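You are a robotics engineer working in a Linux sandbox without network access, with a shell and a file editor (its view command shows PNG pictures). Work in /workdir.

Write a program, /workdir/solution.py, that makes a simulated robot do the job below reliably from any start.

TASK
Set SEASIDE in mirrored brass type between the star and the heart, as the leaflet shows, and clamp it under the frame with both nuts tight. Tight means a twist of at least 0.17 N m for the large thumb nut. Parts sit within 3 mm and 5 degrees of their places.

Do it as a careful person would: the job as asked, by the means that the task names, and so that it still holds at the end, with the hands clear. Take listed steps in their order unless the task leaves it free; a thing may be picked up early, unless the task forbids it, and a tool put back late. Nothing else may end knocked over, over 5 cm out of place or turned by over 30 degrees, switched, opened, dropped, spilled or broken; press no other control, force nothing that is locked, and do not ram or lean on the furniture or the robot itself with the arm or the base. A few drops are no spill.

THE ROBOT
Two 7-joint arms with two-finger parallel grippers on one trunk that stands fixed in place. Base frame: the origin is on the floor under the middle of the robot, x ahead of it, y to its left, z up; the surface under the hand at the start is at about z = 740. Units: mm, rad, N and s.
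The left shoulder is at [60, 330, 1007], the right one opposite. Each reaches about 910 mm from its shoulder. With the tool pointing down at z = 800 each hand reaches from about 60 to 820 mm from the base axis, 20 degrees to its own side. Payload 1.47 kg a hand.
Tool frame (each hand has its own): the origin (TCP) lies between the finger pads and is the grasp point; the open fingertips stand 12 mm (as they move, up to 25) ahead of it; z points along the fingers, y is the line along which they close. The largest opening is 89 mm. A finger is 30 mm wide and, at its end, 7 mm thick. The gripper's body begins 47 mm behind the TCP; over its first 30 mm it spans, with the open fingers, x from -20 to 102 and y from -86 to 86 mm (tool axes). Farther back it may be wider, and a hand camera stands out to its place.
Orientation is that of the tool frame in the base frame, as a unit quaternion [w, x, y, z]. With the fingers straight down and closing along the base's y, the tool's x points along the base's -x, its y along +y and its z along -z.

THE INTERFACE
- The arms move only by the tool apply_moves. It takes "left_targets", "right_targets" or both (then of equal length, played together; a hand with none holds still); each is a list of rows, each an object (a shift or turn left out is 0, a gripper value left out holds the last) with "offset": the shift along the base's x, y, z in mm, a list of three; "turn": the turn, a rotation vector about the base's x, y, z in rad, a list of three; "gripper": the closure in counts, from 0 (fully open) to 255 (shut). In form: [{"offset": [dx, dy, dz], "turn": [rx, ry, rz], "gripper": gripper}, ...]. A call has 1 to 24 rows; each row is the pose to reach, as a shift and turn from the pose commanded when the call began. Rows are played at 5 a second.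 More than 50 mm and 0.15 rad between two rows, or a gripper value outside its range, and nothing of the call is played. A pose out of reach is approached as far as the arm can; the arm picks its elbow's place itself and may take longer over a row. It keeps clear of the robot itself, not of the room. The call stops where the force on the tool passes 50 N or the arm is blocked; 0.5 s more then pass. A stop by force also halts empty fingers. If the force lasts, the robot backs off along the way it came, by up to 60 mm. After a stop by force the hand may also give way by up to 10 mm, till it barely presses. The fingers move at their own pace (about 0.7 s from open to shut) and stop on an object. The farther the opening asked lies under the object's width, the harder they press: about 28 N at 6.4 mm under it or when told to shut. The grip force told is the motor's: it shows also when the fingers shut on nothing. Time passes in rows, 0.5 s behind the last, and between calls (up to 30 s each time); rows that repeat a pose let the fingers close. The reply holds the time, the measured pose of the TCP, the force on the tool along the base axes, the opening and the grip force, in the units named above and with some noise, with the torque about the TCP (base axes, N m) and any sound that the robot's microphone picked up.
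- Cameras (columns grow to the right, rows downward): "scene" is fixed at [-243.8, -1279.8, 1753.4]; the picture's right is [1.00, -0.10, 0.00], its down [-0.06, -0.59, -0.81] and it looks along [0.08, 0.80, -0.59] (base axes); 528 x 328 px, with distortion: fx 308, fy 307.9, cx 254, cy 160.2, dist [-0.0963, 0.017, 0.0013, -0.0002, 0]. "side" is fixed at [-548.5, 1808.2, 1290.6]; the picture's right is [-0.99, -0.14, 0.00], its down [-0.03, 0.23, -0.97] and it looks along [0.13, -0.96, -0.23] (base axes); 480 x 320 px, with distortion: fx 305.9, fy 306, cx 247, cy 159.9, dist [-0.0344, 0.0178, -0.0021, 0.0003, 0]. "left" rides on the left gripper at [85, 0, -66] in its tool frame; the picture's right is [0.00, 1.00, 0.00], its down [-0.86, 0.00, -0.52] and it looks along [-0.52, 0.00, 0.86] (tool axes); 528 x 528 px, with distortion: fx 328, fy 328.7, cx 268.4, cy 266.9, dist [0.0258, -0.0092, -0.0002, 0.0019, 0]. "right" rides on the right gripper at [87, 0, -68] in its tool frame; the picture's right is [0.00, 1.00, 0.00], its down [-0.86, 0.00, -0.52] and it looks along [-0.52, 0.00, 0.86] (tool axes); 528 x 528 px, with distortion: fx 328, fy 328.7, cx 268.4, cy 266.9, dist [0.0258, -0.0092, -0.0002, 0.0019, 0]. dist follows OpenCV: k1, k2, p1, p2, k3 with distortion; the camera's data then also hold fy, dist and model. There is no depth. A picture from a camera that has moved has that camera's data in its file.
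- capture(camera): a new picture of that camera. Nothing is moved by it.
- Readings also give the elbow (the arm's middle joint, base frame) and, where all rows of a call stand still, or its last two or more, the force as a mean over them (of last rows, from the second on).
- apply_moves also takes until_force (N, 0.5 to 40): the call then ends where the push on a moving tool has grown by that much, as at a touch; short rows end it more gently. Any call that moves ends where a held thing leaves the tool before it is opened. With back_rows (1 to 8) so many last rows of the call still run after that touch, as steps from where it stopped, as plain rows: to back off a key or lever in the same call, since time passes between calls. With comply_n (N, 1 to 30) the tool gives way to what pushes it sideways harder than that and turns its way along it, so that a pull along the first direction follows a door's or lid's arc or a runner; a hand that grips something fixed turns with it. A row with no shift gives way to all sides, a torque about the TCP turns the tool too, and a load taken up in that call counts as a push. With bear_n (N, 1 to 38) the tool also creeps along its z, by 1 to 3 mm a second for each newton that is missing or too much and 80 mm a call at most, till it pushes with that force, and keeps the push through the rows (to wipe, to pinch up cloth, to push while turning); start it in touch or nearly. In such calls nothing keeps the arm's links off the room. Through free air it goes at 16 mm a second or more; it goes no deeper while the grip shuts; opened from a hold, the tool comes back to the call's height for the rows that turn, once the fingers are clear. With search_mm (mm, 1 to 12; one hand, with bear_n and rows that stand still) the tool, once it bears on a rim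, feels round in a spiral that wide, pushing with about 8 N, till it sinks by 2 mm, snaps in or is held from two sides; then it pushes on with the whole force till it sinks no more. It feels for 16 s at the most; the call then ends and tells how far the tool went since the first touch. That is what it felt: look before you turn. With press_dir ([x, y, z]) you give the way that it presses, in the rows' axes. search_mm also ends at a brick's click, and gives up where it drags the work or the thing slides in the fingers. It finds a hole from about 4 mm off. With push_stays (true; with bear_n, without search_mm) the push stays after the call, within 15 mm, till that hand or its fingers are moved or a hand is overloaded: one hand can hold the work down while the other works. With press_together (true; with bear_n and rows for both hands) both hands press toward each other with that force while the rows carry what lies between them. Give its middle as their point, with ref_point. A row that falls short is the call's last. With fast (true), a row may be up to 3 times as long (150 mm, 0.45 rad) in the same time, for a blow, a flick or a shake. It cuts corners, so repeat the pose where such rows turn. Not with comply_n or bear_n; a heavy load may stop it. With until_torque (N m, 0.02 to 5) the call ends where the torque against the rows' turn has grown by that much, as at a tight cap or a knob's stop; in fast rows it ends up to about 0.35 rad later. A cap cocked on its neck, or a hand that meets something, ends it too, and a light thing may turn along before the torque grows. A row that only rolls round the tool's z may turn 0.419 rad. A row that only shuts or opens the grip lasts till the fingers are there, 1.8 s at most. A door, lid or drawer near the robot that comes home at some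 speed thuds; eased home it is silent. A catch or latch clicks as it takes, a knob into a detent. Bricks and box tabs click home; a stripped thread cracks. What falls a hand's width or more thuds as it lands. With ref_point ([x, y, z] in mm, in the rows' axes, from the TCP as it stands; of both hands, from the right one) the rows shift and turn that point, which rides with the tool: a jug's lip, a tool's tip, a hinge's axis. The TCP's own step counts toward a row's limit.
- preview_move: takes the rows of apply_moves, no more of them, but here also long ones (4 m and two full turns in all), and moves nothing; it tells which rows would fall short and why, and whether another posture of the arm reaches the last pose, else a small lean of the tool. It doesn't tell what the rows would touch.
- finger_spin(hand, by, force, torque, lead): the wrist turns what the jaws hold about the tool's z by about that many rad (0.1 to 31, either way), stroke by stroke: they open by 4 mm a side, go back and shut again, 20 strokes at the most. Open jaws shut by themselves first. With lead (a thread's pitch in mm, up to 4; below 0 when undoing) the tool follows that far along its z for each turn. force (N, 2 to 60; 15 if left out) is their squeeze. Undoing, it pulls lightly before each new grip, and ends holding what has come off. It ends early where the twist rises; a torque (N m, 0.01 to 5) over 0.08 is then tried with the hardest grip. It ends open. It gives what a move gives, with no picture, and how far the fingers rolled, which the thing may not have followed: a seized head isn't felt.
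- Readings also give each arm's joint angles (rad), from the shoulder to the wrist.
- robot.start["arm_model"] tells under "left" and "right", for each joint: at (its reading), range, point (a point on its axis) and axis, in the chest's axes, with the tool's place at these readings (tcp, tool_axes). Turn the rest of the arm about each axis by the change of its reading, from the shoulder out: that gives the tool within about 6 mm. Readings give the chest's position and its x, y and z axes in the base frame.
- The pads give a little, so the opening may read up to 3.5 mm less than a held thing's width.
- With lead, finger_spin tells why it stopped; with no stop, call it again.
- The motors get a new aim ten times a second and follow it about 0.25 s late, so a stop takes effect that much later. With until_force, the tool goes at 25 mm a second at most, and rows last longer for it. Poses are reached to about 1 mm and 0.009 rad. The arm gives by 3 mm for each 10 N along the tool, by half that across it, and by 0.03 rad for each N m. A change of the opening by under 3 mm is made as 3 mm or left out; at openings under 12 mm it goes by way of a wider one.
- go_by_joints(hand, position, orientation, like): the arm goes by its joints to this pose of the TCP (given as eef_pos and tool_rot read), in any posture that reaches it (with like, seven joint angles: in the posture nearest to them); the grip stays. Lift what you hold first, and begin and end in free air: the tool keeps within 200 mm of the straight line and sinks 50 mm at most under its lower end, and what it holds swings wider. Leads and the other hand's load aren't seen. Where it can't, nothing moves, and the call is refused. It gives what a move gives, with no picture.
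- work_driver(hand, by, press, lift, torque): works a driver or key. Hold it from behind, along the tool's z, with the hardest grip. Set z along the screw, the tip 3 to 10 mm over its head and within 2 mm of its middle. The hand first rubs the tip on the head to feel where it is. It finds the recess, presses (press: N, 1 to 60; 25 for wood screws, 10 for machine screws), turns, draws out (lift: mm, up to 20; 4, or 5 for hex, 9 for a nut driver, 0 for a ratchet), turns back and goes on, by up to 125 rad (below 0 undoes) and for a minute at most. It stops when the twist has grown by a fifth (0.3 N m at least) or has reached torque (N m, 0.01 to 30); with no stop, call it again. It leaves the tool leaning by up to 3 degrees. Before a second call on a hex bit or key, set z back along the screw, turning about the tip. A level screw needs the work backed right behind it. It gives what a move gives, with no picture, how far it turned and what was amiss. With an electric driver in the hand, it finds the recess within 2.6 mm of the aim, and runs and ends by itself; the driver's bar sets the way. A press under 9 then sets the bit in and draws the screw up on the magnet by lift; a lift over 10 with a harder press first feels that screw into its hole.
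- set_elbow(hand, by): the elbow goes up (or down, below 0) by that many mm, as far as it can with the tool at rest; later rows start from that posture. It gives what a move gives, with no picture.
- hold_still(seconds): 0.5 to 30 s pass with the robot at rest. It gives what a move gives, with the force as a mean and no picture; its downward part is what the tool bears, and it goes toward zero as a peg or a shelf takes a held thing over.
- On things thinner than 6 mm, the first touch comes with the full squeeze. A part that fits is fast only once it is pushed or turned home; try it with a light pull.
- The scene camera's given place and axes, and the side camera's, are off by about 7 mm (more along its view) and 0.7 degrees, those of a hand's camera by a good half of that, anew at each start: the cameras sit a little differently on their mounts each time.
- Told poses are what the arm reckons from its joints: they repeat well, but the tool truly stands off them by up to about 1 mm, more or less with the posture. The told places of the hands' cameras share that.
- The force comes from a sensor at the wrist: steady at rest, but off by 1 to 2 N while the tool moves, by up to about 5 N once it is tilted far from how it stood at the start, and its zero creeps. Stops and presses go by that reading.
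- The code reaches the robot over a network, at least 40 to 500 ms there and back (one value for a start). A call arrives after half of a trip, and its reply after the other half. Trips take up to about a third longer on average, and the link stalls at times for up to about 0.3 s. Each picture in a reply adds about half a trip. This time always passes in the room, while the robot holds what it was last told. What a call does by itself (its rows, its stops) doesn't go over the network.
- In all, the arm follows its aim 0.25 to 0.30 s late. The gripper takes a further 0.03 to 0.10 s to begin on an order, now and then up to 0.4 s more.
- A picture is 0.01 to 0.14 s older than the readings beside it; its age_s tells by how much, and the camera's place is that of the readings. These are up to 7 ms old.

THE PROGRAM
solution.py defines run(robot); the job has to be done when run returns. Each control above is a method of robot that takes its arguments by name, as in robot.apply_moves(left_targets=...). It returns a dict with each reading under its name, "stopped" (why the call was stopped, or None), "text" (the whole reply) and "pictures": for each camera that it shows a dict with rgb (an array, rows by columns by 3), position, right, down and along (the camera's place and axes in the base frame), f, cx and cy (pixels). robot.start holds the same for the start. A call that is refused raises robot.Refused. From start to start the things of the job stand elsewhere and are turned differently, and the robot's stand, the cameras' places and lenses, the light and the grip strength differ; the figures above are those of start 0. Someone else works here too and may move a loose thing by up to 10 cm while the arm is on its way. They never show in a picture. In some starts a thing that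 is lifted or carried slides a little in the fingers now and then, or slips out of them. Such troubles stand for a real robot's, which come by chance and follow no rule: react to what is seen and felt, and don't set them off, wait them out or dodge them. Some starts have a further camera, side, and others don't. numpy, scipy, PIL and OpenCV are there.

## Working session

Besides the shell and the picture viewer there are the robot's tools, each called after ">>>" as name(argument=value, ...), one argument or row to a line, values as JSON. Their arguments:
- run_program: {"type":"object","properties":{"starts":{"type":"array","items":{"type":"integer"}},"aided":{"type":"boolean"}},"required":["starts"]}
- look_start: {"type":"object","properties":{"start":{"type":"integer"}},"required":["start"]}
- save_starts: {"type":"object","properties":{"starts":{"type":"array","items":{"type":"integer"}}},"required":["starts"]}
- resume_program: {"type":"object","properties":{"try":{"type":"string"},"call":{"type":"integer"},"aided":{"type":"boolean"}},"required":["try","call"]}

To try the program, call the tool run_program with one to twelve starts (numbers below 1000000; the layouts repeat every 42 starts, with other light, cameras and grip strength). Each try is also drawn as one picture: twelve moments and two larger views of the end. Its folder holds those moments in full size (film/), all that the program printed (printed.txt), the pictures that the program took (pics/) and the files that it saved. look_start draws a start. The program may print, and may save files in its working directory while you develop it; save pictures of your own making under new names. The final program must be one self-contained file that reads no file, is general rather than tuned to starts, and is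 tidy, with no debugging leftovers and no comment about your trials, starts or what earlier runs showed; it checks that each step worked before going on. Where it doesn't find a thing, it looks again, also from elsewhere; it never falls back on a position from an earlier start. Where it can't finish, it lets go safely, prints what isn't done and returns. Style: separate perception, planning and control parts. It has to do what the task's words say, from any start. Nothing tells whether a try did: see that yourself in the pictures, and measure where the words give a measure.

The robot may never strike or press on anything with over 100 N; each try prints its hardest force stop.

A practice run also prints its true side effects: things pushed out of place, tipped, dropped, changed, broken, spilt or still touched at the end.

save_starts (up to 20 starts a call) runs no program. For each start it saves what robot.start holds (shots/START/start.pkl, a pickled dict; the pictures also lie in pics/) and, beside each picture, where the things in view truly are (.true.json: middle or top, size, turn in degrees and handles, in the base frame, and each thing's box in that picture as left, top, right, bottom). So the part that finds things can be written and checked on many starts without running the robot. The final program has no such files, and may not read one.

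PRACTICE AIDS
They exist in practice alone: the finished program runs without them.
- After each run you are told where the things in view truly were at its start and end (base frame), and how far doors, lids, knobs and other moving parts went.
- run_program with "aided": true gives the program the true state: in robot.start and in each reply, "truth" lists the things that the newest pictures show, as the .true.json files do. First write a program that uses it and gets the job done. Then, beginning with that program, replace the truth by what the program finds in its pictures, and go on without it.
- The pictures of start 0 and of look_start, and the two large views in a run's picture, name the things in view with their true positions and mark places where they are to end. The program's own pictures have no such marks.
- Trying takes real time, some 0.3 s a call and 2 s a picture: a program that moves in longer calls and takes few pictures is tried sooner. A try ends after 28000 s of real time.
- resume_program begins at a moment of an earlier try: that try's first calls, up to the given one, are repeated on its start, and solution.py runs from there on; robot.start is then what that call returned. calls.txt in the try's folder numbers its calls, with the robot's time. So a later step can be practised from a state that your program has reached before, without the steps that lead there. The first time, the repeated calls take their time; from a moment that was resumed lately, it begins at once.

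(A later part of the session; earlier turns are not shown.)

>>> run_program(
  starts=[101,102,103,109,111,114],
  aided=true,
)

```text
start 101: the program ran to its end; ended at 62 s after 45 calls; force stops 0; side effects: none; picture: runs/008_start101/film.png
truly, at the start (base frame, mm): type holder middle [623.0, 19.0, 760.0], turned 161.0 degrees; star type middle [662.0, 218.0, 760.0], turned -90.0 degrees; letter s type middle [715.0, 276.0, 760.0], turned -4.0 degrees; letter e type middle [590.0, 398.0, 760.0], turned -82.0 degrees; letter a type middle [590.0, 218.0, 760.0], turned -90.0 degrees; letter s type middle [678.0, 348.0, 760.0], turned -99.0 degrees; letter i type middle [590.0, 338.0, 760.0], turned -96.0 degrees; letter d type middle [734.0, 338.0, 760.0], turned 90.0 degrees; letter e type middle [662.0, 278.0, 760.0], turned 180.0 degrees; heart type middle [590.0, 278.0, 760.0], turned -85.0 degrees; clamp frame middle [717.0, -301.0, 759.0], turned -93.0 degrees; large thumb nut middle [620.0, -227.0, 758.0], turned -93.0 degrees; large thumb nut middle [617.0, -307.0, 758.0], turned -93.0 degrees; clamp board middle [662.0, -299.0, 748.0], turned -93.0 degrees; type board middle [660.0, 320.0, 744.0], turned -90.0 degrees
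truly, at the end (base frame, mm): type holder middle [400.0, 8.0, 760.0], turned 93.0 degrees; star type middle [662.0, 218.0, 760.0], turned -90.0 degrees; letter s type middle [715.0, 276.0, 760.0], turned -4.0 degrees; letter e type middle [590.0, 398.0, 760.0], turned -82.0 degrees; letter a type middle [590.0, 218.0, 760.0], turned -90.0 degrees; letter s type middle [678.0, 348.0, 760.0], turned -99.0 degrees; letter i type middle [590.0, 338.0, 760.0], turned -96.0 degrees; letter d type middle [734.0, 338.0, 760.0], turned 90.0 degrees; letter e type middle [662.0, 278.0, 760.0], turned 180.0 degrees; heart type middle [590.0, 278.0, 760.0], turned -85.0 degrees; clamp frame middle [717.0, -301.0, 759.0], turned -93.0 degrees; large thumb nut middle [620.0, -227.0, 758.0], turned -93.0 degrees; large thumb nut middle [617.0, -307.0, 758.0], turned -93.0 degrees; letter t type middle [662.0, 398.0, 760.0], turned 85.0 degrees; letter f type middle [734.0, 218.0, 760.0], turned -90.0 degrees; clamp board middle [662.0, -299.0, 748.0], turned -93.0 degrees
1] err [-0.28  0.01  0.18] [-0.13 -0.01  0.08] F [-0.1, 0.0, 0.1] T [-0.01, -0.01, -0.01] w 88.8 0.1 t 23.9 
goj l at [ 349.6  480.2 1000.3] err [-0.4  0.2  0.3] [ 0.05 -0.1   0.16] F [0.0, 0.0, 0.1] T [0.01, -0.01, 0.0] w 88.8 0.0 t 26.5 
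goj r at [539.3 227.5 939. ] err [ 0.82 -0.5   0.68] [-0.02 -0.15  0.11] F [0.1, 0.1, 0.1] T [-0.01, 0.01, -0.01] w 88.8 0.0 t 29.8 
goj r at [562.9 196.8 903.9] err [-0.13 -0.18  0.24] [ 0.03 -0.04  0.23] F [0.0, 0.0, 0.3] T [-0.01, 0.0, 0.0] w 88.8 0.1 t 34.0 
goj r at [550.3 228.3 883.1] err [ 0.19  0.3  -0.62] [ 0.16  0.05 -0.33] F [0.0, -0.1, 0.3] T [0.01, 0.01, 0.0] w 88.8 0.0 t 35.8 
goj r at [591.7 180.1 923.7] err [0.17 0.11 0.78] [ 0.2   0.04 -0.12] F [-0.1, 0.2, 0.4] T [-0.04, -0.01, -0.01] w 88.8 0.0 t 38.2 
goj r at [623.1  19.3 859.8] err [ 0.1  0.3 -0.2] [ 0.09 -0.13 -0.11] F [0.1, 0.1, 0.5] T [-0.01, 0.01, 0.0] w 88.8 0.0 t 40.7 
grip r at [623.   19.2 860.6] err [0.  0.2 0.6] [ 0.09 -0.13 -0.23] F [0.0, 0.0, 0.3] T [0.0, 0.01, 0.0] w 70.0 0.0 t 41.8 
to r at [623.1  19.3 765.5] err [0.1 0.3 0.5] [ 0.09 -0.13 -0.23] F [0.4, 0.0, 0.5] T [-0.01, 0.06, 0.0] w 70.0 0.0 t 43.2 
grip r at [622.6  19.  765. ] err [-0.4  0.   0. ] [ 0.09 -0.13 -0.  ] F [0.5, 0.5, 0.4] T [-0.08, -0.17, 0.1] w 52.0 28.1 t 44.9 
to r at [570.4  14.6 764.9] err [ 3.15 -1.78 -0.1 ] [ 0.02 -0.58 -0.23] F [5.7, 0.6, 0.3] T [0.1, -0.37, 0.0] w 52.0 27.4 t 46.5 
to r at [515.2  12.6 765.1] err [ 3.7  -1.15  0.1 ] [ 0.11 -0.72 -0.23] F [6.6, 0.8, 0.3] T [-0.19, -0.05, 0.09] w 52.0 27.6 t 48.0 
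to r at [460.    9.7 765.1] err [ 4.25 -1.43  0.1 ] [ 0.11 -0.72 -0.23] F [5.7, -1.0, 0.3] T [-0.09, -0.32, -0.16] w 52.0 28.3 t 49.6 
to r at [403.8   7.7 765.2] err [ 3.8 -0.8  0.2] [ 0.11 -0.72 -0.23] F [5.2, -1.7, 0.2] T [0.26, -0.13, -0.05] w 52.0 27.4 t 51.2 
to r at [399.5   8.5 764.4] err [-0.5  0.  -0.6] [-0.15  0.21  1.27] F [-1.2, -1.2, 0.7] T [0.04, -0.02, 0.73] w 53.5 27.1 t 54.0 
to r at [399.5   8.9 764.4] err [-0.5  0.4 -0.6] [-0.    0.16  1.13] F [-0.2, -0.1, -1.4] T [-0.05, -0.07, 0.54] w 53.5 27.7 t 57.7 
grip r at [399.6   8.7 764.6] err [-0.4  0.2 -0.4] [-0.    0.16 -0.08] F [0.0, -0.3, 0.2] T [0.04, 0.0, 0.0] w 70.0 0.1 t 59.4 
to r at [399.3   8.5 855.3] err [-0.7  0.   0.3] [-0.    0.16 -0.  ] F [0.0, 0.0, 0.2] T [-0.01, 0.0, 0.0] w 70.0 0.0 t 60.8 
grip r at [399.6   8.3 855.1] err [-0.4 -0.2  0.1] [-0.    0.16 -0.  ] F [0.1, -0.1, 0.1] T [0.02, 0.01, 0.0] w 88.0 0.0 t 61.8 
want 400 8.5 -270 [([400.0, 8.0, 760.0], 93.0, 0)]

start 102: the program ran to its end; ended at 74 s after 53 calls; force stops 0; side effects: none; picture: runs/008_start102/film.png
truly, at the start (base frame, mm): type holder middle [595.0, -108.0, 760.0], turned 6.0 degrees; star type middle [609.0, 101.0, 760.0], turned -87.0 degrees; letter s type middle [684.0, 178.0, 760.0], turned 90.0 degrees; letter e type middle [540.0, 298.0, 760.0], turned -82.0 degrees; letter a type middle [540.0, 118.0, 760.0], turned -90.0 degrees; letter s type middle [612.0, 238.0, 760.0], turned 0.0 degrees; letter i type middle [540.0, 238.0, 760.0], turned -96.0 degrees; letter d type middle [684.0, 238.0, 760.0], turned 90.0 degrees; letter e type middle [612.0, 178.0, 760.0], turned -180.0 degrees; heart type middle [540.0, 178.0, 760.0], turned -85.0 degrees; clamp frame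 middle [656.0, -381.0, 759.0], turned -90.0 degrees; large thumb nut middle [556.0, -311.0, 758.0], turned -90.0 degrees; large thumb nut middle [543.0, -410.0, 758.0], turned -165.0 degrees; letter t type middle [612.0, 298.0, 760.0], turned 85.0 degrees; type board middle [610.0, 220.0, 744.0], turned -90.0 degrees; letter r type middle [684.0, 298.0, 760.0], turned -90.0 degrees
truly, at the end (base frame, mm): type holder middle [400.0, -90.0, 760.0], turned 85.0 degrees; star type middle [609.0, 101.0, 760.0], turned -87.0 degrees; letter s type middle [684.0, 178.0, 760.0], turned 90.0 degrees; letter e type middle [540.0, 298.0, 760.0], turned -82.0 degrees; letter a type middle [540.0, 118.0, 760.0], turned -90.0 degrees; letter s type middle [612.0, 238.0, 760.0], turned 0.0 degrees; letter i type middle [540.0, 238.0, 760.0], turned -96.0 degrees; letter d type middle [684.0, 238.0, 760.0], turned 90.0 degrees; letter e type middle [612.0, 178.0, 760.0], turned -180.0 degrees; heart type middle [540.0, 178.0, 760.0], turned -85.0 degrees; clamp frame middle [656.0, -381.0, 759.0], turned -90.0 degrees; large thumb nut middle [556.0, -311.0, 758.0], turned -90.0 degrees; large thumb nut middle [543.0, -410.0, 758.0], turned -165.0 degrees; letter f type middle [684.0, 118.0, 760.0], turned -90.0 degrees; clamp board middle [601.0, -381.0, 748.0], turned -90.0 degrees; type board middle [610.0, 220.0, 744.0], turned -90.0 degrees
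, 0.2] T [0.03, -0.03, 0.0] w 88.8 0.0 t 35.1 
goj r at [513.   96.8 903.6] err [-0.03 -0.18 -0.06] [ 0.32 -0.04 -0.1 ] F [-0.1, -0.2, -0.7] T [0.04, -0.03, -0.01] w 88.8 0.2 t 36.9 
goj r at [500.2 128.1 883.5] err [ 0.09  0.1  -0.22] [-0.    0.07 -0.  ] F [0.0, -0.1, 0.1] T [0.0, 0.0, -0.01] w 88.8 0.0 t 38.8 
goj r at [549.9 133.5 930.6] err [-0.1  -0.31  0.1 ] [ 0.16  0.   -0.16] F [0.0, -0.1, 0.0] T [0.01, 0.01, -0.02] w 88.8 0.0 t 41.2 
goj r at [541.3  79.7 922.4] err [-0.23 -0.29 -0.52] [ 0.02 -0.02  0.28] F [-0.1, -0.5, -0.3] T [0.09, -0.01, -0.04] w 88.8 0.1 t 42.9 
goj r at [538.8 124.  911.7] err [-0.02  0.07 -0.02] [-0.11 -0.04 -0.12] F [-0.1, -0.4, 0.3] T [0.04, -0.02, -0.01] w 88.8 0.0 t 49.2 
goj r at [ 594.5 -108.1  859.7] err [-0.5 -0.1 -0.3] [ 0.13 -0.22 -0.04] F [-0.1, -0.1, 0.1] T [0.02, -0.01, -0.01] w 88.8 0.1 t 53.4 
grip r at [ 594.9 -107.9  859.7] err [-0.1  0.1 -0.3] [ 0.13 -0.22 -0.04] F [0.2, 0.2, -0.1] T [-0.03, 0.03, -0.01] w 70.0 0.1 t 54.5 
to r at [ 594.7 -108.2  764.7] err [-0.3 -0.2 -0.3] [ 0.12 -0.11 -0.04] F [0.1, -0.1, 0.3] T [0.02, 0.0, -0.01] w 70.0 0.0 t 55.9 
grip r at [ 594.3 -107.7  764.5] err [-0.7  0.3 -0.5] [ 0.23 -0.1   0.07] F [-1.7, 1.8, 0.4] T [0.08, -0.06, -0.01] w 52.0 26.5 t 57.6 
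to r at [ 549.9 -107.   764.7] err [ 3.65 -3.5  -0.3 ] [ 0.14 -0.57 -0.27] F [6.4, -1.1, 0.1] T [0.12, -0.46, -0.06] w 52.0 27.0 t 59.2 
to r at [ 501.5 -101.6  764.9] err [ 4.  -2.6 -0.1] [ 0.04 -0.8  -0.16] F [4.9, -1.6, -0.2] T [0.12, -0.39, -0.01] w 52.0 27.2 t 60.8 
to r at [453.  -96.1 765.1] err [ 4.25 -1.6   0.1 ] [ 0.16 -0.79 -0.27] F [6.7, -0.8, 0.0] T [-0.02, -0.01, 0.06] w 52.0 27.3 t 62.4 
to r at [404.4 -92.1 765.2] err [ 4.4 -2.1  0.2] [ 0.15 -0.68 -0.16] F [5.1, -1.6, 0.2] T [0.1, -0.41, 0.05] w 52.0 26.7 t 64.0 
to r at [399.9 -90.9 764.4] err [-0.1 -0.9 -0.6] [-0.1  -0.05 -1.33] F [-1.3, -1.5, 0.0] T [-0.02, 0.06, -0.84] w 54.4 27.0 t 67.2 
to r at [399.4 -90.4 764.4] err [-0.6 -0.4 -0.6] [ 0.16  0.   -1.13] F [-2.1, -3.2, 0.0] T [0.1, -0.23, -0.68] w 54.4 26.8 t 70.3 
grip r at [400.  -89.6 764.5] err [ 0.   0.4 -0.5] [ 0.16  0.   -0.  ] F [-0.1, -0.3, 0.2] T [0.04, -0.02, -0.01] w 70.0 0.1 t 71.3 
to r at [399.1 -90.5 855.2] err [-0.9 -0.5  0.2] [ 0.16 -0.16 -0.  ] F [0.2, -0.1, 0.2] T [0.02, 0.03, 0.0] w 70.0 0.0 t 72.5 
grip r at [399.1 -90.5 855.2] err [-0.9 -0.5  0.2] [ 0.16 -0.16 -0.  ] F [-0.2, -0.5, 0.3] T [0.07, -0.04, -0.01] w 88.8 0.1 t 73.5 
want 400 -90.0 -90 [([400.0, -90.0, 760.0], 85.0, 0)]

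start 103: the program ran to its end; ended at 88 s after 49 calls; force stops 0; side effects: none; picture: runs/008_start103/film.png
truly, at the start (base frame, mm): type holder middle [583.0, -2.0, 760.0], turned -20.0 degrees; star type middle [612.0, 168.0, 760.0], turned -90.0 degrees; letter s type middle [683.0, 246.0, 760.0], turned -150.0 degrees; letter e type middle [557.0, 337.0, 760.0], turned 33.0 degrees; letter a type middle [540.0, 168.0, 760.0], turned -90.0 degrees; letter s type middle [594.0, 268.0, 760.0], turned -52.0 degrees; letter i type middle [540.0, 288.0, 760.0], turned -96.0 degrees; letter d type middle [684.0, 288.0, 760.0], turned 90.0 degrees; letter e type middle [612.0, 228.0, 760.0], turned -180.0 degrees; heart type middle [540.0, 228.0, 760.0], turned -85.0 degrees; clamp frame middle [647.0, -305.0, 759.0], turned -92.0 degrees; large thumb nut middle [549.0, -232.0, 758.0], turned -92.0 degrees; large thumb nut middle [546.0, -312.0, 758.0], turned -92.0 degrees; type board middle [610.0, 270.0, 744.0], turned -90.0 degrees; letter t type middle [612.0, 348.0, 760.0], turned 85.0 degrees; clamp board middle [592.0, -303.0, 748.0], turned -92.0 degrees
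truly, at the end (base frame, mm): type holder middle [400.0, -20.0, 760.0], turned -85.0 degrees; star type middle [612.0, 168.0, 760.0], turned -90.0 degrees; letter s type middle [683.0, 246.0, 760.0], turned -150.0 degrees; letter e type middle [557.0, 337.0, 760.0], turned 33.0 degrees; letter a type middle [540.0, 168.0, 760.0], turned -90.0 degrees; letter s type middle [594.0, 268.0, 760.0], turned -52.0 degrees; letter i type middle [540.0, 288.0, 760.0], turned -96.0 degrees; letter d type middle [684.0, 288.0, 760.0], turned 90.0 degrees; letter e type middle [612.0, 228.0, 760.0], turned -180.0 degrees; heart type middle [540.0, 228.0, 760.0], turned -85.0 degrees; clamp frame middle [647.0, -305.0, 759.0], turned -92.0 degrees; letter f type middle [684.0, 168.0, 760.0], turned -90.0 degrees; clamp board middle [592.0, -303.0, 748.0], turned -92.0 degrees; type board middle [610.0, 270.0, 744.0], turned -90.0 degrees; letter t type middle [612.0, 348.0, 760.0], turned 85.0 degrees; letter r type middle [684.0, 348.0, 760.0], turned -90.0 degrees
 0.08 -0.04] F [0.1, 0.3, -0.1] T [-0.04, -0.01, -0.02] w 88.8 0.1 t 37.3 
goj r at [547.  158.8 892.8] err [ 0.35 -0.22 -0.03] [ 0.16 -0.01  0.34] F [-0.1, 0.2, -0.2] T [-0.04, -0.01, 0.01] w 88.8 0.1 t 41.5 
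goj r at [512.5 147.1 903.2] err [-0.53  0.12 -0.46] [-0.    0.22 -0.26] F [-0.3, 0.2, 0.1] T [-0.04, -0.03, -0.01] w 88.8 0.0 t 44.3 
goj r at [500.1 178.5 883.6] err [-0.01  0.5  -0.12] [-0.1  -0.06 -0.13] F [-0.2, -0.2, -0.2] T [0.02, -0.03, 0.0] w 88.8 0.0 t 47.1 
goj r at [541.7 129.8 923.4] err [ 0.17 -0.19  0.48] [ 0.05  0.21 -0.1 ] F [0.0, 0.0, 0.1] T [-0.02, 0.01, 0.0] w 88.8 0.1 t 50.3 
goj r at [538.6 173.8 911.5] err [-0.22 -0.13 -0.22] [-0.09 -0.15 -0.12] F [-0.4, 0.0, -0.1] T [-0.02, -0.06, 0.01] w 88.8 0.1 t 57.7 
goj r at [583.2  -1.8 859.7] err [ 0.2  0.2 -0.3] [-0.11  0.02  0.08] F [0.1, 0.1, -0.1] T [-0.02, 0.02, 0.01] w 88.8 0.0 t 63.5 
grip r at [583.2  -1.8 859.8] err [ 0.2  0.2 -0.2] [-0.11  0.02  0.19] F [0.0, 0.1, -0.2] T [-0.02, 0.0, 0.01] w 69.9 0.0 t 65.5 
to r at [583.5  -1.9 766.8] err [0.5 0.1 1.8] [0.   0.   0.19] F [0.7, -0.1, 0.3] T [0.02, 0.09, 0.0] w 69.9 0.0 t 67.2 
grip r at [582.6  -2.4 765.4] err [-0.4 -0.4  0.4] [-0.11  0.02 -0.04] F [-0.7, -0.5, 1.0] T [-0.22, 0.17, -0.14] w 52.1 27.6 t 69.2 
to r at [540.5  -7.2 765.5] err [ 3.25 -1.08  0.5 ] [-0.08 -0.45 -0.28] F [5.5, 0.3, -0.2] T [0.04, -0.14, 0.05] w 52.1 28.0 t 71.0 
to r at [494.9 -11.4 765.2] err [ 3.4  -1.15  0.2 ] [ 0.01 -0.58 -0.28] F [5.6, 0.5, -0.2] T [-0.13, -0.33, -0.08] w 52.1 27.5 t 72.7 
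to r at [448.7 -15.1 765.5] err [ 2.95 -0.72  0.5 ] [ 0.05 -0.36 -0.28] F [3.9, -0.6, -0.3] T [-0.17, -0.42, -0.1] w 52.1 28.4 t 74.5 
to r at [404.  -18.2 765.5] err [4.  0.3 0.5] [ 0.01 -0.58 -0.28] F [4.6, -0.7, 0.0] T [-0.1, -0.35, -0.19] w 52.1 28.3 t 76.3 
to r at [399.6 -18.  764.9] err [-0.4  0.5 -0.1] [-0.11 -0.2   1.41] F [1.0, 0.8, 0.0] T [-0.12, 0.13, 1.02] w 53.1 27.9 t 79.6 
to r at [399.7 -18.1 764.5] err [-0.3  0.4 -0.5] [-0.16 -0.    1.3 ] F [0.0, 0.4, 0.0] T [-0.04, -0.11, 0.77] w 54.0 27.8 t 82.8 
grip r at [399.8 -18.2 765.6] err [-0.2  0.3  0.6] [-0.08 -0.08  0.08] F [-0.3, -0.2, -0.2] T [0.03, -0.04, 0.01] w 69.5 0.0 t 84.2 
to r at [399.5 -18.8 855.2] err [-0.5 -0.3  0.2] [-0.08 -0.08  0.16] F [-0.3, 0.0, -0.2] T [-0.01, -0.04, 0.01] w 69.5 0.1 t 85.8 
grip r at [399.7 -18.9 855.3] err [-0.3 -0.4  0.3] [-0.08 -0.08  0.16] F [0.2, 0.3, -0.2] T [-0.04, 0.04, 0.0] w 88.8 0.1 t 87.3 
want 400 -18.5 -270 [([400.0, -20.0, 760.0], -85.0, 0)]

start 109: the program ran to its end; ended at 83 s after 49 calls; force stops 0; side effects: none; picture: runs/008_start109/film.png
truly, at the start (base frame, mm): type holder middle [663.0, -120.0, 760.0], turned 162.0 degrees; star type middle [671.0, 121.0, 760.0], turned -8.0 degrees; letter s type middle [752.0, 160.0, 760.0], turned 175.0 degrees; letter e type middle [590.0, 298.0, 760.0], turned -82.0 degrees; letter a type middle [590.0, 118.0, 760.0], turned -90.0 degrees; letter s type middle [662.0, 238.0, 760.0], turned 0.0 degrees; letter i type middle [590.0, 238.0, 760.0], turned -96.0 degrees; letter d type middle [734.0, 238.0, 760.0], turned 90.0 degrees; letter e type middle [662.0, 178.0, 760.0], turned -180.0 degrees; heart type middle [590.0, 178.0, 760.0], turned -85.0 degrees; clamp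 frame middle [716.0, -412.0, 759.0], turned -88.0 degrees; large thumb nut middle [614.0, -346.0, 758.0], turned -88.0 degrees; large thumb nut middle [617.0, -394.0, 758.0], turned -90.0 degrees; letter t type middle [662.0, 298.0, 760.0], turned 85.0 degrees; type board middle [660.0, 220.0, 744.0], turned -90.0 degrees; letter r type middle [734.0, 298.0, 760.0], turned -90.0 degrees
truly, at the end (base frame, mm): type holder middle [399.0, -98.0, 760.0], turned 95.0 degrees; star type middle [671.0, 121.0, 760.0], turned -8.0 degrees; letter s type middle [752.0, 160.0, 760.0], turned 175.0 degrees; letter e type middle [590.0, 298.0, 760.0], turned -82.0 degrees; letter a type middle [590.0, 118.0, 760.0], turned -90.0 degrees; letter s type middle [662.0, 238.0, 760.0], turned 0.0 degrees; letter i type middle [590.0, 238.0, 760.0], turned -96.0 degrees; letter d type middle [734.0, 238.0, 760.0], turned 90.0 degrees; letter e type middle [662.0, 178.0, 760.0], turned -180.0 degrees; heart type middle [590.0, 178.0, 760.0], turned -85.0 degrees; clamp frame middle [716.0, -412.0, 759.0], turned -88.0 degrees; large thumb nut middle [614.0, -346.0, 758.0], turned -88.0 degrees; large thumb nut middle [617.0, -394.0, 758.0], turned -90.0 degrees; letter f type middle [734.0, 118.0, 760.0], turned -90.0 degrees; type board middle [660.0, 220.0, 744.0], turned -90.0 degrees; clamp board middle [661.0, -414.0, 748.0], turned -88.0 degrees
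.07 -0.04  0.25] F [0.2, -0.5, 0.0] T [0.07, 0.02, 0.03] w 88.8 0.1 t 35.2 
goj r at [596.6 109.  893.2] err [-0.05 -0.02  0.37] [-0.16  0.01  0.18] F [0.2, -0.1, 0.2] T [0.01, 0.03, 0.0] w 88.8 0.0 t 39.0 
goj r at [562.6  96.8 904.4] err [-0.43 -0.18  0.74] [-0.17 -0.11  0.1 ] F [0.1, 0.1, -0.2] T [-0.02, 0.02, 0.0] w 88.8 0.1 t 41.3 
goj r at [549.6 128.2 883.5] err [-0.51  0.2  -0.22] [-0.2   0.07 -0.26] F [0.2, -0.3, 0.1] T [0.03, 0.04, 0.0] w 88.8 0.0 t 43.9 
goj r at [591.2  79.5 922.8] err [-0.33 -0.49 -0.12] [-0.04  0.01 -0.3 ] F [-0.1, 0.0, -0.2] T [0.0, -0.01, -0.02] w 88.8 0.1 t 46.7 
goj r at [589.2 124.3 912.5] err [0.38 0.37 0.78] [ 0.01 -0.13 -0.  ] F [-0.1, 0.0, -0.1] T [-0.01, -0.01, 0.01] w 88.8 0.1 t 53.7 
goj r at [ 662.8 -120.6  860.2] err [-0.2 -0.6  0.2] [-0.02 -0.11 -0.19] F [0.2, 0.0, 0.0] T [-0.01, 0.03, 0.01] w 88.8 0.1 t 58.9 
grip r at [ 662.7 -120.5  860.4] err [-0.3 -0.5  0.4] [-0.02 -0.11 -0.06] F [0.1, 0.1, 0.1] T [-0.01, 0.02, 0.01] w 70.0 0.1 t 60.6 
to r at [ 663.  -120.2  765.2] err [ 0.  -0.2  0.2] [ 0.    0.   -0.06] F [0.1, -0.1, 0.1] T [0.01, 0.03, 0.01] w 70.0 0.0 t 62.4 
grip r at [ 662.9 -120.6  765.3] err [-0.1 -0.6  0.3] [-0.02 -0.11 -0.06] F [-1.0, -2.5, 0.4] T [-0.02, -0.01, 0.06] w 52.0 27.9 t 64.2 
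to r at [ 599.6 -115.   765.3] err [ 2.35 -0.75  0.3 ] [-0.11 -0.68 -0.06] F [5.0, -1.0, 0.3] T [0.05, 0.12, 0.05] w 52.0 28.0 t 66.2 
to r at [ 534.5 -108.6  765.5] err [ 3.  -0.1  0.5] [ 0.01 -0.7  -0.06] F [5.2, -1.3, 0.2] T [-0.11, -0.11, -0.12] w 52.0 27.9 t 68.2 
to r at [ 468.6 -102.8  765.3] err [ 2.85 -0.05  0.3 ] [ 0.02 -0.58 -0.06] F [5.9, -1.4, 0.1] T [0.04, -0.03, 0.11] w 52.0 27.4 t 70.3 
to r at [402.  -96.4 765.4] err [2.  0.6 0.4] [ 0.02 -0.58  0.05] F [4.9, -0.6, 0.0] T [-0.11, -0.06, 0.02] w 52.0 28.3 t 72.3 
to r at [399.3 -96.7 764.6] err [-0.7  0.3 -0.4] [0.05 0.1  1.02] F [-0.6, 0.3, -0.2] T [0.0, -0.03, 0.53] w 54.0 28.0 t 75.3 
to r at [399.3 -96.6 764.6] err [-0.7  0.4 -0.4] [-0.    0.16  1.46] F [0.2, -0.8, -0.1] T [0.11, 0.03, 0.95] w 54.0 28.1 t 78.4 
grip r at [400.  -96.6 765.2] err [0.  0.4 0.2] [-0.    0.16 -0.16] F [0.1, -0.1, 0.1] T [0.02, 0.02, 0.01] w 69.6 0.1 t 79.6 
to r at [400.1 -97.3 854.9] err [ 0.1 -0.3 -0.1] [ 0.    0.   -0.16] F [0.1, -0.3, -0.2] T [0.04, 0.03, 0.02] w 69.6 0.0 t 81.0 
grip r at [399.3 -97.1 855.1] err [-0.7 -0.1  0.1] [-0.08  0.08 -0.16] F [0.2, 0.0, 0.0] T [-0.01, 0.03, 0.0] w 88.8 0.0 t 82.2 
want 400 -97.0 -270 [([399.0, -98.0, 760.0], 95.0, 0)]

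start 111: the program ran to its end; ended at 76 s after 53 calls; force stops 0; side effects: none; picture: runs/008_start111/film.png
truly, at the start (base frame, mm): type holder middle [611.0, -84.0, 760.0], turned 147.0 degrees; star type middle [612.0, 118.0, 760.0], turned -90.0 degrees; letter s type middle [684.0, 178.0, 760.0], turned 90.0 degrees; letter e type middle [540.0, 298.0, 760.0], turned -82.0 degrees; letter a type middle [540.0, 118.0, 760.0], turned -90.0 degrees; letter s type middle [612.0, 238.0, 760.0], turned 0.0 degrees; letter i type middle [540.0, 238.0, 760.0], turned -96.0 degrees; letter d type middle [700.0, 246.0, 760.0], turned -45.0 degrees; letter e type middle [612.0, 178.0, 760.0], turned -180.0 degrees; heart type middle [540.0, 178.0, 760.0], turned -85.0 degrees; clamp frame middle [667.0, -379.0, 759.0], turned -90.0 degrees; large thumb nut middle [568.0, -308.0, 758.0], turned -90.0 degrees; large thumb nut middle [555.0, -363.0, 758.0], turned 75.0 degrees; type board middle [610.0, 220.0, 744.0], turned -90.0 degrees; letter t type middle [612.0, 298.0, 760.0], turned 85.0 degrees; letter f type middle [684.0, 118.0, 760.0], turned -90.0 degrees
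truly, at the end (base frame, mm): type holder middle [400.0, -82.0, 760.0], turned 98.0 degrees; star type middle [612.0, 118.0, 760.0], turned -90.0 degrees; letter s type middle [684.0, 178.0, 760.0], turned 90.0 degrees; letter e type middle [540.0, 298.0, 760.0], turned -82.0 degrees; letter a type middle [540.0, 118.0, 760.0], turned -90.0 degrees; letter s type middle [612.0, 238.0, 760.0], turned 0.0 degrees; letter i type middle [540.0, 238.0, 760.0], turned -96.0 degrees; letter d type middle [700.0, 246.0, 760.0], turned -45.0 degrees; letter e type middle [612.0, 178.0, 760.0], turned -180.0 degrees; heart type middle [540.0, 178.0, 760.0], turned -85.0 degrees; clamp frame middle [667.0, -379.0, 759.0], turned -90.0 degrees; large thumb nut middle [568.0, -308.0, 758.0], turned -90.0 degrees; large thumb nut middle [555.0, -363.0, 758.0], turned 75.0 degrees; letter f type middle [684.0, 118.0, 760.0], turned -90.0 degrees; clamp board middle [612.0, -379.0, 748.0], turned -90.0 degrees; type board middle [610.0, 220.0, 744.0], turned -90.0 degrees
5 -0.12 -0.03] [-0.06  0.25  0.02] F [0.3, 0.2, 0.3] T [-0.03, 0.05, 0.01] w 88.8 0.0 t 35.0 
goj r at [513.3  96.4 903.9] err [ 0.27 -0.58  0.24] [ 0.1  -0.14  0.01] F [0.2, -0.4, 0.0] T [0.05, 0.04, 0.01] w 88.8 0.1 t 37.0 
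goj r at [500.  127.4 883.2] err [-0.11 -0.6  -0.52] [ 0.01  0.07 -0.11] F [0.0, 0.4, 0.1] T [-0.04, 0.02, 0.0] w 88.8 0.0 t 39.1 
goj r at [549.5 133.2 929.8] err [-0.5  -0.61 -0.7 ] [ 0.08 -0.08 -0.32] F [-0.1, 0.1, 0.0] T [-0.01, -0.01, 0.0] w 88.8 0.1 t 41.7 
goj r at [541.1  79.8 922.6] err [-0.43 -0.19 -0.32] [-0.04  0.11  0.05] F [-0.1, 0.1, 0.1] T [-0.01, -0.02, 0.0] w 88.8 0.1 t 43.8 
goj r at [539.3 123.4 911.7] err [ 0.48 -0.53 -0.02] [ 0.07  0.22 -0.1 ] F [0.2, 0.1, 0.3] T [-0.01, 0.03, 0.0] w 88.8 0.1 t 50.2 
goj r at [611.  -84.4 859.6] err [ 0.  -0.4 -0.4] [ 0.08 -0.14  0.23] F [0.0, 0.0, 0.1] T [0.0, 0.01, 0.0] w 88.8 0.1 t 55.4 
grip r at [611.1 -84.4 859.6] err [ 0.1 -0.4 -0.4] [ 0.08 -0.14  0.23] F [0.0, 0.0, 0.2] T [-0.01, 0.01, 0.01] w 70.0 0.0 t 56.7 
to r at [610.8 -84.2 765.3] err [-0.2 -0.2  0.3] [ 0.08 -0.14  0.23] F [0.1, -0.1, 1.1] T [0.03, 0.01, 0.0] w 70.0 0.1 t 58.1 
grip r at [610.8 -83.6 765. ] err [-0.2  0.4  0. ] [ 0.08 -0.14  0.23] F [1.7, 3.1, 0.2] T [-0.23, 0.02, -0.06] w 52.0 19.7 t 59.7 
to r at [562.  -85.9 765. ] err [ 3.75 -2.78  0.  ] [ 0.06 -0.61 -0.24] F [6.1, -0.3, 0.4] T [0.07, -0.08, 0.0] w 52.0 19.3 t 61.4 
to r at [509.5 -85.5 764.9] err [ 4.   -3.25 -0.1 ] [ 0.09 -0.5  -0.24] F [4.5, -1.5, 0.2] T [-0.14, -0.05, -0.04] w 52.0 19.9 t 63.0 
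to r at [456.1 -83.3 765. ] err [ 3.35 -1.92  0.  ] [ 0.2  -0.54 -0.35] F [6.6, 0.2, 0.3] T [0.08, -0.21, 0.08] w 52.0 20.4 t 64.7 
to r at [403.9 -82.3 765.2] err [ 3.9 -1.8  0.2] [ 0.23 -0.43 -0.35] F [5.3, -0.7, 0.3] T [-0.02, -0.04, 0.1] w 52.0 20.1 t 66.4 
to r at [398.5 -81.  763.8] err [-1.5 -0.5 -1.2] [ 0.04 -0.16  0.83] F [1.4, 0.7, 0.3] T [-0.03, 0.27, 0.52] w 55.6 19.5 t 68.8 
to r at [399.4 -80.7 763.6] err [-0.6 -0.2 -1.4] [-0.24  0.08  0.97] F [-1.4, 1.6, -1.4] T [0.0, -0.18, 0.65] w 56.0 19.7 t 72.0 
grip r at [399.9 -80.1 765.1] err [-0.1  0.4  0.1] [-0.16 -0.   -0.  ] F [0.1, 0.0, 0.3] T [0.0, 0.02, -0.01] w 69.6 0.0 t 73.9 
to r at [399.6 -80.9 854.9] err [-0.4 -0.4 -0.1] [-0.08 -0.08 -0.  ] F [0.3, 0.1, -0.2] T [-0.02, 0.04, 0.0] w 69.6 0.1 t 75.1 
grip r at [399.8 -80.8 855.1] err [-0.2 -0.3  0.1] [-0.08 -0.08 -0.  ] F [0.0, 0.1, 0.0] T [-0.02, 0.01, -0.01] w 88.8 0.1 t 76.2 
want 400 -80.5 -270 [([400.0, -82.0, 760.0], 98.0, 0)]

start 114: the program ran to its end; ended at 85 s after 53 calls; force stops 0; side effects: none; picture: runs/008_start114/film.png
truly, at the start (base frame, mm): type holder middle [608.0, -72.0, 760.0], turned 174.0 degrees; star type middle [611.0, 134.0, 760.0], turned -170.0 degrees; letter s type middle [684.0, 178.0, 760.0], turned 90.0 degrees; letter e type middle [540.0, 298.0, 760.0], turned -82.0 degrees; letter a type middle [540.0, 118.0, 760.0], turned -90.0 degrees; letter s type middle [604.0, 223.0, 760.0], turned 153.0 degrees; letter i type middle [540.0, 238.0, 760.0], turned -96.0 degrees; letter d type middle [700.0, 224.0, 760.0], turned 169.0 degrees; letter e type middle [612.0, 178.0, 760.0], turned -180.0 degrees; heart type middle [556.0, 189.0, 760.0], turned -87.0 degrees; clamp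 frame middle [662.0, -340.0, 756.0], turned 109.0 degrees; large thumb nut middle [540.0, -275.0, 758.0], turned -87.0 degrees; large thumb nut middle [544.0, -355.0, 758.0], turned -87.0 degrees; clamp board middle [589.0, -343.0, 748.0], turned -87.0 degrees; type board middle [610.0, 220.0, 744.0], turned -90.0 degrees; letter t type middle [612.0, 298.0, 760.0], turned 85.0 degrees
truly, at the end (base frame, mm): type holder middle [399.0, -61.0, 760.0], turned 95.0 degrees; star type middle [611.0, 134.0, 760.0], turned -170.0 degrees; letter s type middle [684.0, 178.0, 760.0], turned 90.0 degrees; letter e type middle [540.0, 298.0, 760.0], turned -82.0 degrees; letter a type middle [540.0, 118.0, 760.0], turned -90.0 degrees; letter s type middle [604.0, 223.0, 760.0], turned 153.0 degrees; letter i type middle [540.0, 238.0, 760.0], turned -96.0 degrees; letter d type middle [700.0, 224.0, 760.0], turned 169.0 degrees; letter e type middle [612.0, 178.0, 760.0], turned -180.0 degrees; heart type middle [556.0, 189.0, 760.0], turned -87.0 degrees; clamp frame middle [662.0, -340.0, 756.0], turned 109.0 degrees; large thumb nut middle [540.0, -275.0, 758.0], turned -87.0 degrees; large thumb nut middle [544.0, -355.0, 758.0], turned -87.0 degrees; letter f type middle [684.0, 118.0, 760.0], turned -90.0 degrees; clamp board middle [589.0, -343.0, 748.0], turned -87.0 degrees; type board middle [610.0, 220.0, 744.0], turned -90.0 degrees
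 F [-0.3, -0.1, -0.4] T [0.03, -0.05, -0.01] w 88.9 0.0 t 40.2 
goj r at [512.3  97.2 904.5] err [-0.73  0.22  0.84] [-0.12  0.16 -0.13] F [-0.8, -0.7, 0.1] T [0.11, -0.11, -0.01] w 88.9 0.0 t 42.4 
goj r at [500.4 127.8 884.1] err [ 0.29 -0.2   0.38] [ 0.34 -0.06  0.04] F [-0.7, -1.0, -0.1] T [0.16, -0.11, 0.04] w 88.9 0.0 t 44.9 
goj r at [549.5 133.6 930.7] err [-0.5  -0.21  0.2 ] [-0.08  0.08 -0.16] F [-0.3, -0.1, -0.4] T [0.03, -0.05, -0.01] w 88.9 0.0 t 47.7 
goj r at [541.2  80.1 923.5] err [-0.33  0.11  0.58] [-0.12  0.07 -0.13] F [-0.3, 0.1, 0.8] T [-0.06, -0.04, -0.04] w 88.9 0.1 t 50.1 
goj r at [538.5 123.5 911.8] err [-0.32 -0.43  0.08] [ 0.05 -0.24 -0.23] F [-0.6, -0.6, 0.2] T [0.09, -0.09, 0.0] w 88.9 0.0 t 56.8 
goj r at [607.8 -72.5 860. ] err [-0.2 -0.5  0. ] [-0.23  0.01 -0.07] F [0.0, -0.1, -0.1] T [0.02, -0.01, 0.0] w 88.9 0.0 t 61.8 
grip r at [607.7 -72.4 859.9] err [-0.3 -0.4 -0.1] [-0.23  0.01  0.04] F [-0.1, -0.2, -0.1] T [0.03, -0.02, 0.0] w 69.9 0.0 t 63.5 
to r at [607.8 -71.8 765.4] err [-0.2  0.2  0.4] [-0.22  0.13  0.04] F [-0.1, 0.0, 0.2] T [0.01, -0.04, -0.01] w 69.9 0.1 t 65.2 
grip r at [607.5 -72.5 765.5] err [-0.5 -0.5  0.5] [-0.22  0.13 -0.31] F [-1.7, -1.5, 0.4] T [0.03, -0.06, -0.34] w 52.1 28.1 t 66.9 
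to r at [558.8 -70.1 765.3] err [ 2.8  -0.85  0.3 ] [-0.13 -0.34  0.04] F [5.5, -0.6, -0.2] T [-0.09, -0.39, -0.18] w 52.1 27.9 t 68.7 
to r at [507.1 -67.  765.2] err [ 3.1 -0.5  0.2] [-0.04 -0.69  0.04] F [6.6, -0.8, 0.0] T [0.02, -0.16, 0.04] w 52.1 27.6 t 70.5 
to r at [454.6 -64.4 765.5] err [ 2.6  -0.65  0.5 ] [ 0.09 -0.46  0.04] F [5.1, -1.2, 0.1] T [0.09, -0.1, 0.02] w 52.1 27.5 t 72.3 
to r at [402.8 -61.  765.7] err [2.8 0.  0.7] [ 0.08 -0.58  0.04] F [5.4, -0.3, -0.1] T [-0.01, -0.35, -0.03] w 52.1 27.7 t 74.1 
to r at [399.2 -60.9 764.5] err [-0.8  0.1 -0.5] [-0.05 -0.1   1.33] F [-1.3, -1.8, 0.0] T [0.11, -0.13, 0.68] w 54.3 28.2 t 77.5 
to r at [399.4 -60.7 764.6] err [-0.6  0.3 -0.4] [-0.32 -0.    1.13] F [-0.1, -0.5, -0.1] T [-0.01, 0.0, 0.77] w 54.0 27.4 t 80.9 
grip r at [400.2 -60.4 765.5] err [0.2 0.6 0.5] [-0.32 -0.    0.16] F [-0.1, -0.1, -0.1] T [0.02, -0.03, -0.01] w 69.5 0.0 t 82.1 
to r at [399.8 -61.3 855.8] err [-0.2 -0.3  0.8] [-0.16 -0.    0.16] F [-0.2, 0.0, 0.0] T [0.01, -0.04, -0.01] w 69.5 0.1 t 83.6 
grip r at [399.7 -61.3 855.5] err [-0.3 -0.3  0.5] [-0.32 -0.    0.16] F [0.0, 0.0, -0.2] T [0.01, 0.0, -0.01] w 88.9 0.0 t 84.8 
want 400 -61.0 -270 [([399.0, -61.0, 760.0], 95.0, 0)]
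```

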